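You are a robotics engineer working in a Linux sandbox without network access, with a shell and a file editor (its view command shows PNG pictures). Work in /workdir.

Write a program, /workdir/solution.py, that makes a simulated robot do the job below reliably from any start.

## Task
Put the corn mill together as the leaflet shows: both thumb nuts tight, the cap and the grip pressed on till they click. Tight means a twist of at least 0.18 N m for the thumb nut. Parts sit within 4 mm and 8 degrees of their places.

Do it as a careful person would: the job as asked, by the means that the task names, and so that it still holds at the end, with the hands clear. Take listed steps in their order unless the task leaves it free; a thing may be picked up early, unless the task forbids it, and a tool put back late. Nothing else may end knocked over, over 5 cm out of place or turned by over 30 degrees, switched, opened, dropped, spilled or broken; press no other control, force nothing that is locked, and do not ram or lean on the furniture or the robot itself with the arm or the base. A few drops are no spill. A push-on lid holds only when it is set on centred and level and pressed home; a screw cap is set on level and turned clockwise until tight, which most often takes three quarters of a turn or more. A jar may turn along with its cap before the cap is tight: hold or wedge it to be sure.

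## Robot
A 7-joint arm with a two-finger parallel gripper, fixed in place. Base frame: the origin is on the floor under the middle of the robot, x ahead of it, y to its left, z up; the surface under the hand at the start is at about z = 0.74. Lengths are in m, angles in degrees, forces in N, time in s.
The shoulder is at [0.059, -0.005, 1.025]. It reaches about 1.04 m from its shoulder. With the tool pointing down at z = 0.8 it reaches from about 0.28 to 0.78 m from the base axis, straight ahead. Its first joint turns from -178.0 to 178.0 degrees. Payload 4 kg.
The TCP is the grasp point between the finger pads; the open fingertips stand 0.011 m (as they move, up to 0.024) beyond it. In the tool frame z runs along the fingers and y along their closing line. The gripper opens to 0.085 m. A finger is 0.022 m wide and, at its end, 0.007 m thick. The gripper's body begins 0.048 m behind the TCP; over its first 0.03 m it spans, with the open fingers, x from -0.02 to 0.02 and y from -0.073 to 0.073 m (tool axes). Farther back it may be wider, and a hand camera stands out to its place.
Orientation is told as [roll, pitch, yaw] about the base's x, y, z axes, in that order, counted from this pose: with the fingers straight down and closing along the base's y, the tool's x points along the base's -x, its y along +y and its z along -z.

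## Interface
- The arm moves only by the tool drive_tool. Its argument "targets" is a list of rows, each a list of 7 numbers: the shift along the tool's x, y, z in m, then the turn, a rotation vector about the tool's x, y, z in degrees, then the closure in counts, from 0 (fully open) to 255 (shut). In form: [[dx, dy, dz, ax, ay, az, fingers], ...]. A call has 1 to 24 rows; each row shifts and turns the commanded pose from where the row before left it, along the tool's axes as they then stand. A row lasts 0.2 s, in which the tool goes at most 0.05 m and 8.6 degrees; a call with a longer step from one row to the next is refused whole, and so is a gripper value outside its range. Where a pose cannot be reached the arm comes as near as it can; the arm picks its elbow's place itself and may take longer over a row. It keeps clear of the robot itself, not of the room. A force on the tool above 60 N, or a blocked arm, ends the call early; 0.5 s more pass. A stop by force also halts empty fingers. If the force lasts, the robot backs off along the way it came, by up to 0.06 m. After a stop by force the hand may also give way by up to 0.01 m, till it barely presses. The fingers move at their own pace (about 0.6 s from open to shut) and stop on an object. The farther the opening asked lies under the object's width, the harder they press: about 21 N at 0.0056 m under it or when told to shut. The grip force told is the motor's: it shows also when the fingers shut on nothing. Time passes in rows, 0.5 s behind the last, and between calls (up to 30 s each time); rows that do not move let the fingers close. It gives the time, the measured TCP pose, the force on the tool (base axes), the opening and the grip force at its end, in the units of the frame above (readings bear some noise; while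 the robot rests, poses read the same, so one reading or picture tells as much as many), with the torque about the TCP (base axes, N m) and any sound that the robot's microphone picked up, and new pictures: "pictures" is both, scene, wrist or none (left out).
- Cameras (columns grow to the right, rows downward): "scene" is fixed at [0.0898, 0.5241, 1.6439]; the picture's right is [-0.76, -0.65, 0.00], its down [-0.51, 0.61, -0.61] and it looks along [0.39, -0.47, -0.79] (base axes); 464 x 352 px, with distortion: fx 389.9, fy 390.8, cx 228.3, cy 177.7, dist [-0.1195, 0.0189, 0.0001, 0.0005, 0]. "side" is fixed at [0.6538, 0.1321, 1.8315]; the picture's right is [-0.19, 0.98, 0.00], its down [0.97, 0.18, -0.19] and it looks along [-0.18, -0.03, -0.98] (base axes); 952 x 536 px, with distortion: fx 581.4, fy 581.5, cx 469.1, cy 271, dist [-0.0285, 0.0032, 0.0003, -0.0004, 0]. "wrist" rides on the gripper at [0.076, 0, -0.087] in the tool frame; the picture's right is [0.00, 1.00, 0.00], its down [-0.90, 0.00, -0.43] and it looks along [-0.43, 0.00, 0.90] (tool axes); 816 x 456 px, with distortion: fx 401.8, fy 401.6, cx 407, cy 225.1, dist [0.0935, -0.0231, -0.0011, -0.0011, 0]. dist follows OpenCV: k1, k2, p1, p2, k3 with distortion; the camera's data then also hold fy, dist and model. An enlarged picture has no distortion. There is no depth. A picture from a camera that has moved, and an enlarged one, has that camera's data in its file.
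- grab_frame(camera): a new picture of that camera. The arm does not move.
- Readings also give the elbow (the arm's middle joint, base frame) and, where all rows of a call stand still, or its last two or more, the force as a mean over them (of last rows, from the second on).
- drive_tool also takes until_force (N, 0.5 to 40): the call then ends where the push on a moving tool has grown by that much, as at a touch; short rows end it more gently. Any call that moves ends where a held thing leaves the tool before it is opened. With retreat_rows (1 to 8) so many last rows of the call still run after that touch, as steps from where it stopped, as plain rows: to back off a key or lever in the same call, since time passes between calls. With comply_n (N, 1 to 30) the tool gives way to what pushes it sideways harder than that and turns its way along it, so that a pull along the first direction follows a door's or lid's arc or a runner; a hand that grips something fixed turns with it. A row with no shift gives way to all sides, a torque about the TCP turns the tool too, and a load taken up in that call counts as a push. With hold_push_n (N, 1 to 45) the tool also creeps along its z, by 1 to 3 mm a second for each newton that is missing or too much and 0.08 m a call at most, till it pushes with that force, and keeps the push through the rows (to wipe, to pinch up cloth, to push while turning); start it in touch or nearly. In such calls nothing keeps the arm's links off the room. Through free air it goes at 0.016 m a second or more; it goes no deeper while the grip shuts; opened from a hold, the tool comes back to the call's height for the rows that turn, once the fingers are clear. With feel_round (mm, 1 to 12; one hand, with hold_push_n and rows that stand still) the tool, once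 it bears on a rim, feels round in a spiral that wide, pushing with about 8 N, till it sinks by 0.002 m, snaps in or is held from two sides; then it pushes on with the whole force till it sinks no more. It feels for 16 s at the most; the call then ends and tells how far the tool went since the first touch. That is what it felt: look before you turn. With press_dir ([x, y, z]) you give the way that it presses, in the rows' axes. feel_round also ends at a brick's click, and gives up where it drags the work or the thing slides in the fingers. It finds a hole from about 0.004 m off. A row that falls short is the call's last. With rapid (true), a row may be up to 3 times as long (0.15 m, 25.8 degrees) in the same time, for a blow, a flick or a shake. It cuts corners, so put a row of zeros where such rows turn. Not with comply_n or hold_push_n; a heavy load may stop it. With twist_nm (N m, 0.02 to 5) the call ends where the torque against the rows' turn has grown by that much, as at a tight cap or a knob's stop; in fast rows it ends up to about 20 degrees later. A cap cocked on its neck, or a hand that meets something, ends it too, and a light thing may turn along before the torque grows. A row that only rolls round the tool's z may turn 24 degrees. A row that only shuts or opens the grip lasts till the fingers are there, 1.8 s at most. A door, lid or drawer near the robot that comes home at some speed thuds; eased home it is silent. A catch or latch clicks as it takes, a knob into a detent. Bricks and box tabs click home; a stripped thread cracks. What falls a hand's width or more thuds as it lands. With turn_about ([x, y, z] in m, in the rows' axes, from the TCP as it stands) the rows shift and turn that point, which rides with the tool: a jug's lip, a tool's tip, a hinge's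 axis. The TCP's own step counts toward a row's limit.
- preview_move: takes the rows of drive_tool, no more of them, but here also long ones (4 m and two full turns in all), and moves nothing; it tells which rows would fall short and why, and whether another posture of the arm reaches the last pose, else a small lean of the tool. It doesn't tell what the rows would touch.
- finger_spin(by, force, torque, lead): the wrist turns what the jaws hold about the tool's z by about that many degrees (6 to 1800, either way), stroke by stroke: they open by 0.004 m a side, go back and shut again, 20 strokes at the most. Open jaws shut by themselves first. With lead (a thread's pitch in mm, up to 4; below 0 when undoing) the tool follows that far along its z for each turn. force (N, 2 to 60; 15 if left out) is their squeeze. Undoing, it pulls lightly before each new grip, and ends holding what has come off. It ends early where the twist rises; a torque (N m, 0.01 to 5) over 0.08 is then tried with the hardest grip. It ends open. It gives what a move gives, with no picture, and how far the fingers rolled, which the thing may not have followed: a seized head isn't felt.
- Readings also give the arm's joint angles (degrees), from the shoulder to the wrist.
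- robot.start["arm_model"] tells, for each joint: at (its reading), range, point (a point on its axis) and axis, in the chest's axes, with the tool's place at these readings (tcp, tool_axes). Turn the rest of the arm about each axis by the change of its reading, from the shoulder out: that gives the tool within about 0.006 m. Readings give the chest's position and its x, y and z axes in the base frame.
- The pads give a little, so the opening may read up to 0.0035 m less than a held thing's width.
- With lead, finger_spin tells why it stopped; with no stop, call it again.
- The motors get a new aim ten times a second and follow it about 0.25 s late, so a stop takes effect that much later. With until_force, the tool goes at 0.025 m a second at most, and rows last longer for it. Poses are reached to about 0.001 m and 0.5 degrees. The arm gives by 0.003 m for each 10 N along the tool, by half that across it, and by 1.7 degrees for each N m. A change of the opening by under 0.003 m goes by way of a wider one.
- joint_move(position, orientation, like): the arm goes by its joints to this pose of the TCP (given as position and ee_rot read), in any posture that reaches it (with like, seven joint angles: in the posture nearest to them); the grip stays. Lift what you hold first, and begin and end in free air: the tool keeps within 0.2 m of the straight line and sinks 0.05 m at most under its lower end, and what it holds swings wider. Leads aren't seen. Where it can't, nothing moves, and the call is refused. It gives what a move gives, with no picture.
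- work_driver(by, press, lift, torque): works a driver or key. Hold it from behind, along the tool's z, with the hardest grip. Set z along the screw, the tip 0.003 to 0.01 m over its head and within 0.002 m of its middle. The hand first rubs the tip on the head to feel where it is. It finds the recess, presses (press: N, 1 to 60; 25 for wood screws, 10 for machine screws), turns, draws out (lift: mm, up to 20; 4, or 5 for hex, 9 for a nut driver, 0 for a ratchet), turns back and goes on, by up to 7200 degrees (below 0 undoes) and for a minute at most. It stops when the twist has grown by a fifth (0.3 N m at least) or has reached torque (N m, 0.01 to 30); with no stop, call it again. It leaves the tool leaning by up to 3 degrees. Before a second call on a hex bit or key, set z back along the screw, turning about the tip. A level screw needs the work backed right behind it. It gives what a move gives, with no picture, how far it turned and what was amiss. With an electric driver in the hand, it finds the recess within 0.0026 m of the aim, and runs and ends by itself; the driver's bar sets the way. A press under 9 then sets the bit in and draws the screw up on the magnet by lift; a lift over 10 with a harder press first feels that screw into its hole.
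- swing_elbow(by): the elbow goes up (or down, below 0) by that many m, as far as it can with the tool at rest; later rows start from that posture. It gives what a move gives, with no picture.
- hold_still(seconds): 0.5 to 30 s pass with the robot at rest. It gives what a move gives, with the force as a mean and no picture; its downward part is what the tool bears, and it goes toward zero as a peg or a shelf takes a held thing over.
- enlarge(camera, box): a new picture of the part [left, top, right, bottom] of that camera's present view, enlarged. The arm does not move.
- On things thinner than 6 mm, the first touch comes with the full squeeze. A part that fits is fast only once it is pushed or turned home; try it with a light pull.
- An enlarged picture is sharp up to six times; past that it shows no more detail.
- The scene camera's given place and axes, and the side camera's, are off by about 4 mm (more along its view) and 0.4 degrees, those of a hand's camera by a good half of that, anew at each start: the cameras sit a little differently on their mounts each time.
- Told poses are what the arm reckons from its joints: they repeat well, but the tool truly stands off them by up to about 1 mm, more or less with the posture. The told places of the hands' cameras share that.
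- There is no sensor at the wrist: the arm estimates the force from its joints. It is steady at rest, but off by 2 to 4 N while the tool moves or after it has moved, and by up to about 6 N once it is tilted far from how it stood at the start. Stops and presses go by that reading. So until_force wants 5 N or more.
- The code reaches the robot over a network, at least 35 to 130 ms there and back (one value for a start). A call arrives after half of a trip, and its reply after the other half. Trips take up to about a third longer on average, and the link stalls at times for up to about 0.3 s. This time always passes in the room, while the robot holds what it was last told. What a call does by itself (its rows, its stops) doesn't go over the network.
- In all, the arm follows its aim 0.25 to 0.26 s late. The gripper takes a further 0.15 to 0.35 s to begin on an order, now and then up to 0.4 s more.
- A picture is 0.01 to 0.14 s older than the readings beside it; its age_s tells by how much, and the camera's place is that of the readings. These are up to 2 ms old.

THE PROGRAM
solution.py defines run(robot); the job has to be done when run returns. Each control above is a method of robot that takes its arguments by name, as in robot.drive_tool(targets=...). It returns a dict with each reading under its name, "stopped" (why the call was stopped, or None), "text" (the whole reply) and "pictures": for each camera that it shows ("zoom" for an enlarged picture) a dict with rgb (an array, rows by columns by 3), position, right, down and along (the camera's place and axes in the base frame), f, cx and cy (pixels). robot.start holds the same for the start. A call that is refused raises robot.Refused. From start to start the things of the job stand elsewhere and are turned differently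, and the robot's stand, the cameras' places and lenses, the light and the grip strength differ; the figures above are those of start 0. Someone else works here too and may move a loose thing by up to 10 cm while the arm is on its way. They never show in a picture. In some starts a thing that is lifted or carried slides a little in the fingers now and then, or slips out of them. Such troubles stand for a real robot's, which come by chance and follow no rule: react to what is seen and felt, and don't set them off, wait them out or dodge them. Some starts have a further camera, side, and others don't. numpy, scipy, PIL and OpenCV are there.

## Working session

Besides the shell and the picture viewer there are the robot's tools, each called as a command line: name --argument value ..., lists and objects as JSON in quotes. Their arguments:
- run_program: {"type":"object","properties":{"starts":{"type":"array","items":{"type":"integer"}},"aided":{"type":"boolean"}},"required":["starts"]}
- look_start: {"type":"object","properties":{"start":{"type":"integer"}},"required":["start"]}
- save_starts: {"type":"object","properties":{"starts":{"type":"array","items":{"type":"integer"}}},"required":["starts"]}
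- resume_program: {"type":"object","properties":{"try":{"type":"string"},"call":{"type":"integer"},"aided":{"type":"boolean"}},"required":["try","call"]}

Start 0 reads:
t: 0.0
position: [0.4715, -0.2698, 1.0254]
ee_rot: [0.0, 0.0, 0.0]
force: [0.0, 0.0, 0.0]
wrist_torque: [0.0, 0.0, 0.0]
width: 0.0851
grip_force: 0.0
joint angles: [-15.0, 27.4, 30.0, 77.2, -13.6, 78.9, -135.2]
elbow: [0.248, -0.0569, 1.3971]
chest position: [0.0001, -0.0001, 1.0249]
chest axes: [[1.0, 0.0004, 0.0], [-0.0004, 1.0, 0.0], [0.0, 0.0, 1.0]]
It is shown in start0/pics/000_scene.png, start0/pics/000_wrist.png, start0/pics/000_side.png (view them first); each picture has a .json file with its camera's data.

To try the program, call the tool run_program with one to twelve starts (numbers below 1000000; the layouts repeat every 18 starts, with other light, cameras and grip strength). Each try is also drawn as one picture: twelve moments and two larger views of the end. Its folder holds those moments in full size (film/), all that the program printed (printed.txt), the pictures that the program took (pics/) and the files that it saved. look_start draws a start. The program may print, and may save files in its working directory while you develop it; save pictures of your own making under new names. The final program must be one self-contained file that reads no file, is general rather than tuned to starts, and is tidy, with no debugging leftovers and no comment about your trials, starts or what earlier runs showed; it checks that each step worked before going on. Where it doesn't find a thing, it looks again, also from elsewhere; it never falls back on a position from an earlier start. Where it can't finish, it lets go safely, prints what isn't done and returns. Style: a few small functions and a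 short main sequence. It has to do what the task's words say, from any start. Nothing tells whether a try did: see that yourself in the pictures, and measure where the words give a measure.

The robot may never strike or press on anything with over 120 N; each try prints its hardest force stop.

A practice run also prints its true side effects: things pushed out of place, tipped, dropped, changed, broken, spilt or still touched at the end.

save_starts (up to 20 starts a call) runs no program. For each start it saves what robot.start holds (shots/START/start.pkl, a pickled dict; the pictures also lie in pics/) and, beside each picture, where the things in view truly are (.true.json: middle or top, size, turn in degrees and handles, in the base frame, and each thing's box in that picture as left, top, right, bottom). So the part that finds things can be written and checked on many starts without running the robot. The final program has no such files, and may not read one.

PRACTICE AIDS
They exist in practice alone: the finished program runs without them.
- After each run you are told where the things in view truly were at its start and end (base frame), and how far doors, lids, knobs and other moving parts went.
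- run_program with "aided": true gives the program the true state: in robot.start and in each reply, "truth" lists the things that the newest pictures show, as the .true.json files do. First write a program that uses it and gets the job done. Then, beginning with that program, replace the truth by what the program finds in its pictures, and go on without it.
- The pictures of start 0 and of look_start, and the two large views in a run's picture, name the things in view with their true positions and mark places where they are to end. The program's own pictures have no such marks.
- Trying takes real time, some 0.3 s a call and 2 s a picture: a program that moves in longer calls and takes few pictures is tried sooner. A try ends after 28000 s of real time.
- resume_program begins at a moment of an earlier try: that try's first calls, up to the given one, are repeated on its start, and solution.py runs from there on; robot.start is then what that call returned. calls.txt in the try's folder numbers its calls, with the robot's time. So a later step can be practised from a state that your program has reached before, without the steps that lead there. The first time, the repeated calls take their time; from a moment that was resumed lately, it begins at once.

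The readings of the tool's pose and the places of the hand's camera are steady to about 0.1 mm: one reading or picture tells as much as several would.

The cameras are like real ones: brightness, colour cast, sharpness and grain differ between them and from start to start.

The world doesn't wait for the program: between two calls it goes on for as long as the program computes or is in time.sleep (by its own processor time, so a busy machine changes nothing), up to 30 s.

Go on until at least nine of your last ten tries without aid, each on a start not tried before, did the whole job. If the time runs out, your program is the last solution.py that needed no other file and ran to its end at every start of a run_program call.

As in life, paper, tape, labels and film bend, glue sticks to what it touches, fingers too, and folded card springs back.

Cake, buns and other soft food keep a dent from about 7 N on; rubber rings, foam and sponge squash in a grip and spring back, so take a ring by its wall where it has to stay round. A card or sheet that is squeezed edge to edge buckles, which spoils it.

```bash
cd /workdir; ls -laR . | head -50; cat start0/pics/*.json; nproc; free -g; python3 -c "import cv2, scipy, numpy; print(cv2.__version__, scipy.__version__, numpy.__version__)"
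```

```text
.:
total 16
drwxr-xr-x  4 agent agent 4096 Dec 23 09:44 .
drwxr-xr-x 22 root  root  4096 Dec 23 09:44 ..
drwxr-xr-x  2 agent agent 4096 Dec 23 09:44 pics
drwxr-xr-x  3 agent agent 4096 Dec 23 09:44 start0

./pics:
total 8
drwxr-xr-x 2 agent agent 4096 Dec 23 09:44 .
drwxr-xr-x 4 agent agent 4096 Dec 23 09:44 ..

./start0:
total 12
drwxr-xr-x 3 agent agent 4096 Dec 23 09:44 .
drwxr-xr-x 4 agent agent 4096 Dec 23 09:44 ..
drwxr-xr-x 2 agent agent 4096 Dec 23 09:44 pics

./start0/pics:
total 1508
drwxr-xr-x 2 agent agent   4096 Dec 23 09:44 .
drwxr-xr-x 3 agent agent   4096 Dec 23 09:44 ..
-rw-r--r-- 1 agent agent    275 Jan  1  1970 000_scene.json
-rw-r--r-- 1 agent agent 265368 Jan  1  1970 000_scene.png
-rw-r--r-- 1 agent agent    277 Jan  1  1970 000_side.json
-rw-r--r-- 1 agent agent 768163 Jan  1  1970 000_side.png
-rw-r--r-- 1 agent agent    277 Jan  1  1970 000_wrist.json
-rw-r--r-- 1 agent agent 484600 Jan  1  1970 000_wrist.png
{"position": [0.0898, 0.5241, 1.6439], "right": [-0.7635, -0.6458, 0.0], "down": [-0.5117, 0.6051, -0.61], "along": [0.3939, -0.4657, -0.7924], "f": 389.9, "cx": 228.3, "cy": 177.7, "fy": 390.8, "dist": [-0.1195, 0.0189, 0.0001, 0.0005, 0], "model": "radial", "age_s": 0.041}{"position": [0.6538, 0.1321, 1.8315], "right": [-0.1872, 0.9823, 0.0], "down": [0.9651, 0.1839, -0.1865], "along": [-0.1832, -0.0349, -0.9825], "f": 581.4, "cx": 469.1, "cy": 271.0, "fy": 581.5, "dist": [-0.0285, 0.0032, 0.0003, -0.0004, 0], "model": "radial", "age_s": 0.044}{"position": [0.3954, -0.2693, 1.1132], "right": [-0.0001, 1.0, -0.0011], "down": [0.9027, 0.0006, 0.4303], "along": [0.4303, -0.001, -0.9027], "f": 401.8, "cx": 407.0, "cy": 225.1, "fy": 401.6, "dist": [0.0935, -0.0231, -0.0011, -0.0011, 0], "model": "radial", "age_s": 0.046}2
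               total        used        free      shared  buff/cache   available
Mem:               3           0           3           0           0           3
Swap:              0           0           0
4.12.0 1.16.1 2.3.5
```

View /workdir/start0/pics/000_scene.png

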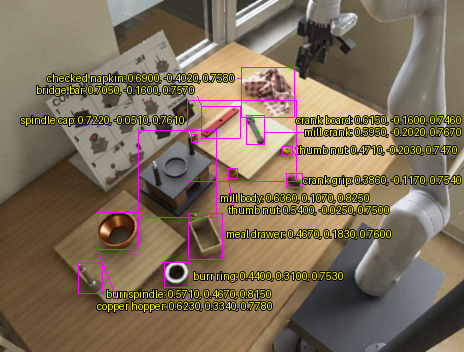

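View /workdir/start0/pics/000_wrist.png

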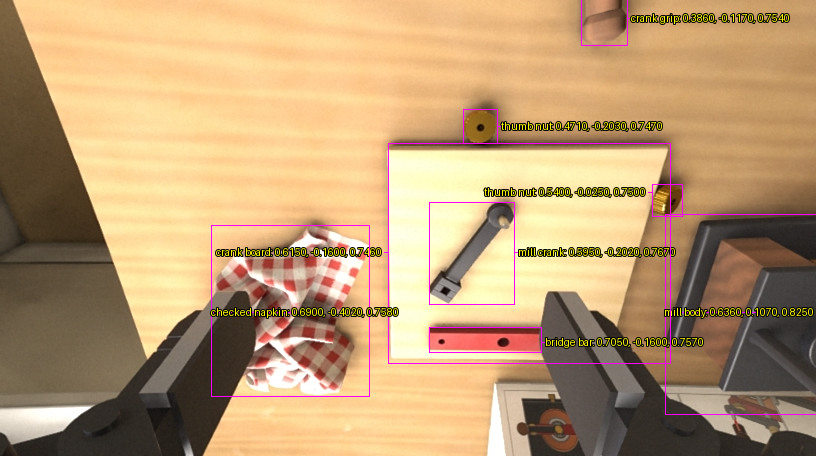

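View /workdir/start0/pics/000_side.png

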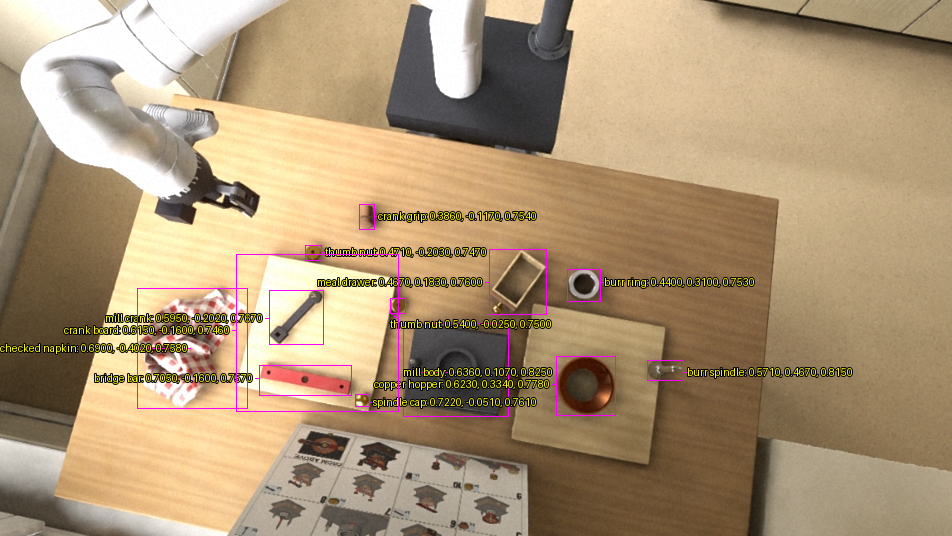

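save_starts --starts '[0,1,2,3,4,5,6,7,8,9,10,11,12,13,14,15,16,17]'

```text
shots/0: start.pkl, pics/000_scene.true.json, pics/000_wrist.true.json, pics/000_side.true.json
shots/1: start.pkl, pics/000_scene.true.json, pics/000_wrist.true.json, pics/000_side.true.json
shots/2: start.pkl, pics/000_scene.true.json, pics/000_wrist.true.json, pics/000_side.true.json
shots/3: start.pkl, pics/000_scene.true.json, pics/000_wrist.true.json, pics/000_side.true.json
shots/4: start.pkl, pics/000_scene.true.json, pics/000_wrist.true.json, pics/000_side.true.json
shots/5: start.pkl, pics/000_scene.true.json, pics/000_wrist.true.json, pics/000_side.true.json
shots/6: start.pkl, pics/000_scene.true.json, pics/000_wrist.true.json, pics/000_side.true.json
shots/7: start.pkl, pics/000_scene.true.json, pics/000_wrist.true.json, pics/000_side.true.json
shots/8: start.pkl, pics/000_scene.true.json, pics/000_wrist.true.json, pics/000_side.true.json
shots/9: start.pkl, pics/000_scene.true.json, pics/000_wrist.true.json, pics/000_side.true.json
shots/10: start.pkl, pics/000_scene.true.json, pics/000_wrist.true.json, pics/000_side.true.json
shots/11: start.pkl, pics/000_scene.true.json, pics/000_wrist.true.json, pics/000_side.true.json
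shots/12: start.pkl, pics/000_scene.true.json, pics/000_wrist.true.json, pics/000_side.true.json
shots/13: start.pkl, pics/000_scene.true.json, pics/000_wrist.true.json, pics/000_side.true.json
shots/14: start.pkl, pics/000_scene.true.json, pics/000_wrist.true.json, pics/000_side.true.json
shots/15: start.pkl, pics/000_scene.true.json, pics/000_wrist.true.json, pics/000_side.true.json
shots/16: start.pkl, pics/000_scene.true.json, pics/000_wrist.true.json, pics/000_side.true.json
shots/17: start.pkl, pics/000_scene.true.json, pics/000_wrist.true.json, pics/000_side.true.json
```

```bash
cd /workdir; ls -R shots | head -40; ls pics | head
```

```text
shots:
0
1
10
11
12
13
14
15
16
17
2
3
4
5
6
7
8
9

shots/0:
pics
start.pkl

shots/0/pics:
000_scene.json
000_scene.png
000_scene.true.json
000_side.json
000_side.png
000_side.true.json
000_wrist.json
000_wrist.png
000_wrist.true.json

shots/1:
pics
start.pkl

shots/1/pics:
```

```bash
cd /workdir; cat shots/0/pics/000_side.true.json; python3 -c "
import pickle
d=pickle.load(open('shots/0/start.pkl','rb'))
for k,v in d.items():
    if k=='pictures':
        for c,p in v.items(): print(c,{a:(b.shape if hasattr(b,'shape') else b) for a,b in p.items()})
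    else: print(k,repr(v))
"
```

```text
{"time_s": 0.0, "things": [{"name": "mill body", "centre": [0.636, 0.107, 0.825], "size": [0.17, 0.15, 0.171], "yaw": -87.0, "tilt": 0, "foot_top_z": [0.74, 0.911], "box": [403, 323, 508, 416]}, {"name": "meal drawer", "centre": [0.467, 0.183, 0.76], "size": [0.056, 0.122, 0.04], "yaw": 64.0, "tilt": 0, "foot_top_z": [0.74, 0.78], "box": [489, 249, 546, 314]}, {"name": "burr ring", "centre": [0.44, 0.31, 0.753], "size": [0.056, 0.056, 0.026], "yaw": -177.0, "tilt": 0, "foot_top_z": [0.74, 0.766], "box": [567, 269, 600, 301]}, {"name": "burr spindle", "centre": [0.571, 0.467, 0.815], "size": [0.035, 0.035, 0.126], "yaw": 133.0, "tilt": 0, "foot_top_z": [0.752, 0.878], "box": [647, 360, 683, 380]}, {"name": "copper hopper", "centre": [0.623, 0.334, 0.778], "size": [0.102, 0.102, 0.052], "yaw": -174.0, "tilt": 0, "foot_top_z": [0.752, 0.804], "box": [556, 356, 615, 415]}, {"name": "bridge bar", "centre": [0.705, -0.16, 0.757], "size": [0.164, 0.024, 0.01], "yaw": -90.0, "tilt": 0, "foot_top_z": [0.752, 0.762], "box": [259, 365, 351, 395]}, {"name": "mill crank", "centre": [0.595, -0.202, 0.767], "size": [0.119, 0.024, 0.03], "yaw": 149.0, "tilt": 0, "foot_top_z": [0.752, 0.782], "box": [269, 290, 323, 344]}, {"name": "thumb nut", "centre": [0.54, -0.025, 0.75], "size": [0.028, 0.028, 0.015], "yaw": 114.0, "tilt": 32, "foot_top_z": [0.734, 0.766], "box": [390, 298, 405, 313]}, {"name": "thumb nut", "centre": [0.471, -0.203, 0.747], "size": [0.028, 0.028, 0.015], "yaw": -70.0, "tilt": 0, "foot_top_z": [0.74, 0.755], "box": [305, 245, 321, 260]}, {"name": "spindle cap", "centre": [0.722, -0.051, 0.761], "size": [0.022, 0.022, 0.019], "yaw": 91.0, "tilt": 0, "foot_top_z": [0.752, 0.771], "box": [355, 394, 369, 406]}, {"name": "crank grip",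 "centre": [0.386, -0.117, 0.754], "size": [0.03, 0.03, 0.042], "yaw": -72.0, "tilt": 84, "foot_top_z": [0.731, 0.777], "box": [359, 204, 374, 229]}, {"name": "crank board", "centre": [0.615, -0.16, 0.746], "size": [0.25, 0.25, 0.012], "yaw": -90.0, "tilt": 0, "foot_top_z": [0.74, 0.752], "box": [236, 254, 398, 411]}, {"name": "checked napkin", "centre": [0.69, -0.402, 0.758], "corners": [[0.608, -0.445, 0.741], [0.769, -0.45, 0.758], [0.796, -0.374, 0.743], [0.596, -0.306, 0.741]], "top_z": 0.817, "own_corners": [[0.743, -0.369, 0.741], [0.776, -0.425, 0.763], [0.693, -0.465, 0.741], [0.596, -0.306, 0.741]], "lies_open": 0.24, "box": [137, 288, 247, 408]}]}stopped None
text 't: 0.0\nposition: [0.4715, -0.2698, 1.0254]\nee_rot: [0.0, 0.0, 0.0]\nforce: [0.0, 0.0, 0.0]\nwrist_torque: [0.0, 0.0, 0.0]\nwidth: 0.0851\ngrip_force: 0.0\njoint angles: [-15.0, 27.4, 30.0, 77.2, -13.6, 78.9, -135.2]\nelbow: [0.248, -0.0569, 1.3971]\nchest position: [0.0001, -0.0001, 1.0249]\nchest axes: [[1.0, 0.0004, 0.0], [-0.0004, 1.0, 0.0], [0.0, 0.0, 1.0]]'
t 0.0
position [0.4715, -0.2698, 1.0254]
ee_rot [0.0, 0.0, 0.0]
force [0.0, 0.0, 0.0]
wrist_torque [0.0, 0.0, 0.0]
width 0.0851
grip_force 0.0
joint angles [-15.0, 27.4, 30.0, 77.2, -13.6, 78.9, -135.2]
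elbow [0.248, -0.0569, 1.3971]
chest position [0.0001, -0.0001, 1.0249]
chest axes [[1.0, 0.0004, 0.0], [-0.0004, 1.0, 0.0], [0.0, 0.0, 1.0]]
scene {'position': (3,), 'right': (3,), 'down': (3,), 'along': (3,), 'f': 389.9, 'cx': 228.3, 'cy': 177.7, 'fy': 390.8, 'dist': (5,), 'model': 'radial', 'age_s': 0.041, 'rgb': (352, 464, 3)}
wrist {'position': (3,), 'right': (3,), 'down': (3,), 'along': (3,), 'f': 401.8, 'cx': 407.0, 'cy': 225.1, 'fy': 401.6, 'dist': (5,), 'model': 'radial', 'age_s': 0.046, 'rgb': (456, 816, 3)}
side {'position': (3,), 'right': (3,), 'down': (3,), 'along': (3,), 'f': 581.4, 'cx': 469.1, 'cy': 271.0, 'fy': 581.5, 'dist': (5,), 'model': 'radial', 'age_s': 0.044, 'rgb': (536, 952, 3)}
arm_model {'at': [-15.05, 27.44, 30.01, 77.15, -13.55, 78.94, -135.21], 'range': [[-175.0, 175.0], [-126.0, 126.0], [-175.0, 175.0], [2.0, 145.0], [-175.0, 175.0], [-117.0, 117.0], [-175.0, 175.0]], 'point': [[0.06, 0.0, -0.1284], [0.0586, -0.0052, 0.0], [0.1506, -0.0365, 0.1867], [0.2483, -0.0571, 0.372], [0.3976, -0.1967, 0.3305], [0.4714, -0.2699, 0.3102], [0.4715, -0.2698, 0.1428]], 'axis': [[0.0, 0.0, 1.0], [0.2596, 0.9657, 0.0], [-0.445, 0.1196, -0.8875], [0.6534, 0.7211, -0.2304], [-0.696, 0.692, 0.1917], [0.705, 0.7092, -0.0004], [0.0002, 0.0003, 1.0]], 'slides': [False, False, False, False, False, False, False], 'tcp': [0.4715, -0.2699, 0.0007], 'tool_axes': [[-1.0, 0.0008, 0.0002], [0.0008, 1.0, -0.0003], [-0.0002, -0.0003, -1.0]]}
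```

```bash
cd /workdir; mkdir -p my; python3 -c "
import cv2, numpy as np
for j,cam in enumerate(['side']):
    ims=[cv2.imread(f'shots/{i}/pics/000_{cam}.png') for i in range(18)]
    print([im.shape for im in ims])
    for k in range(3):
        t=[cv2.resize(im,(952,536)) for im in ims[k*6:k*6+6]]
        cv2.imwrite(f'my/side_{k}.png',np.vstack([np.hstack(t[0:2]),np.hstack(t[2:4]),np.hstack(t[4:6])]))
"
```

```text
[(536, 952, 3), (536, 952, 3), (536, 952, 3), (536, 952, 3), (536, 952, 3), (536, 952, 3), (536, 952, 3), (536, 952, 3), (536, 952, 3), (536, 952, 3), (536, 952, 3), (536, 952, 3), (536, 952, 3), (536, 952, 3), (536, 952, 3), (536, 952, 3), (536, 952, 3), (536, 952, 3)]
```

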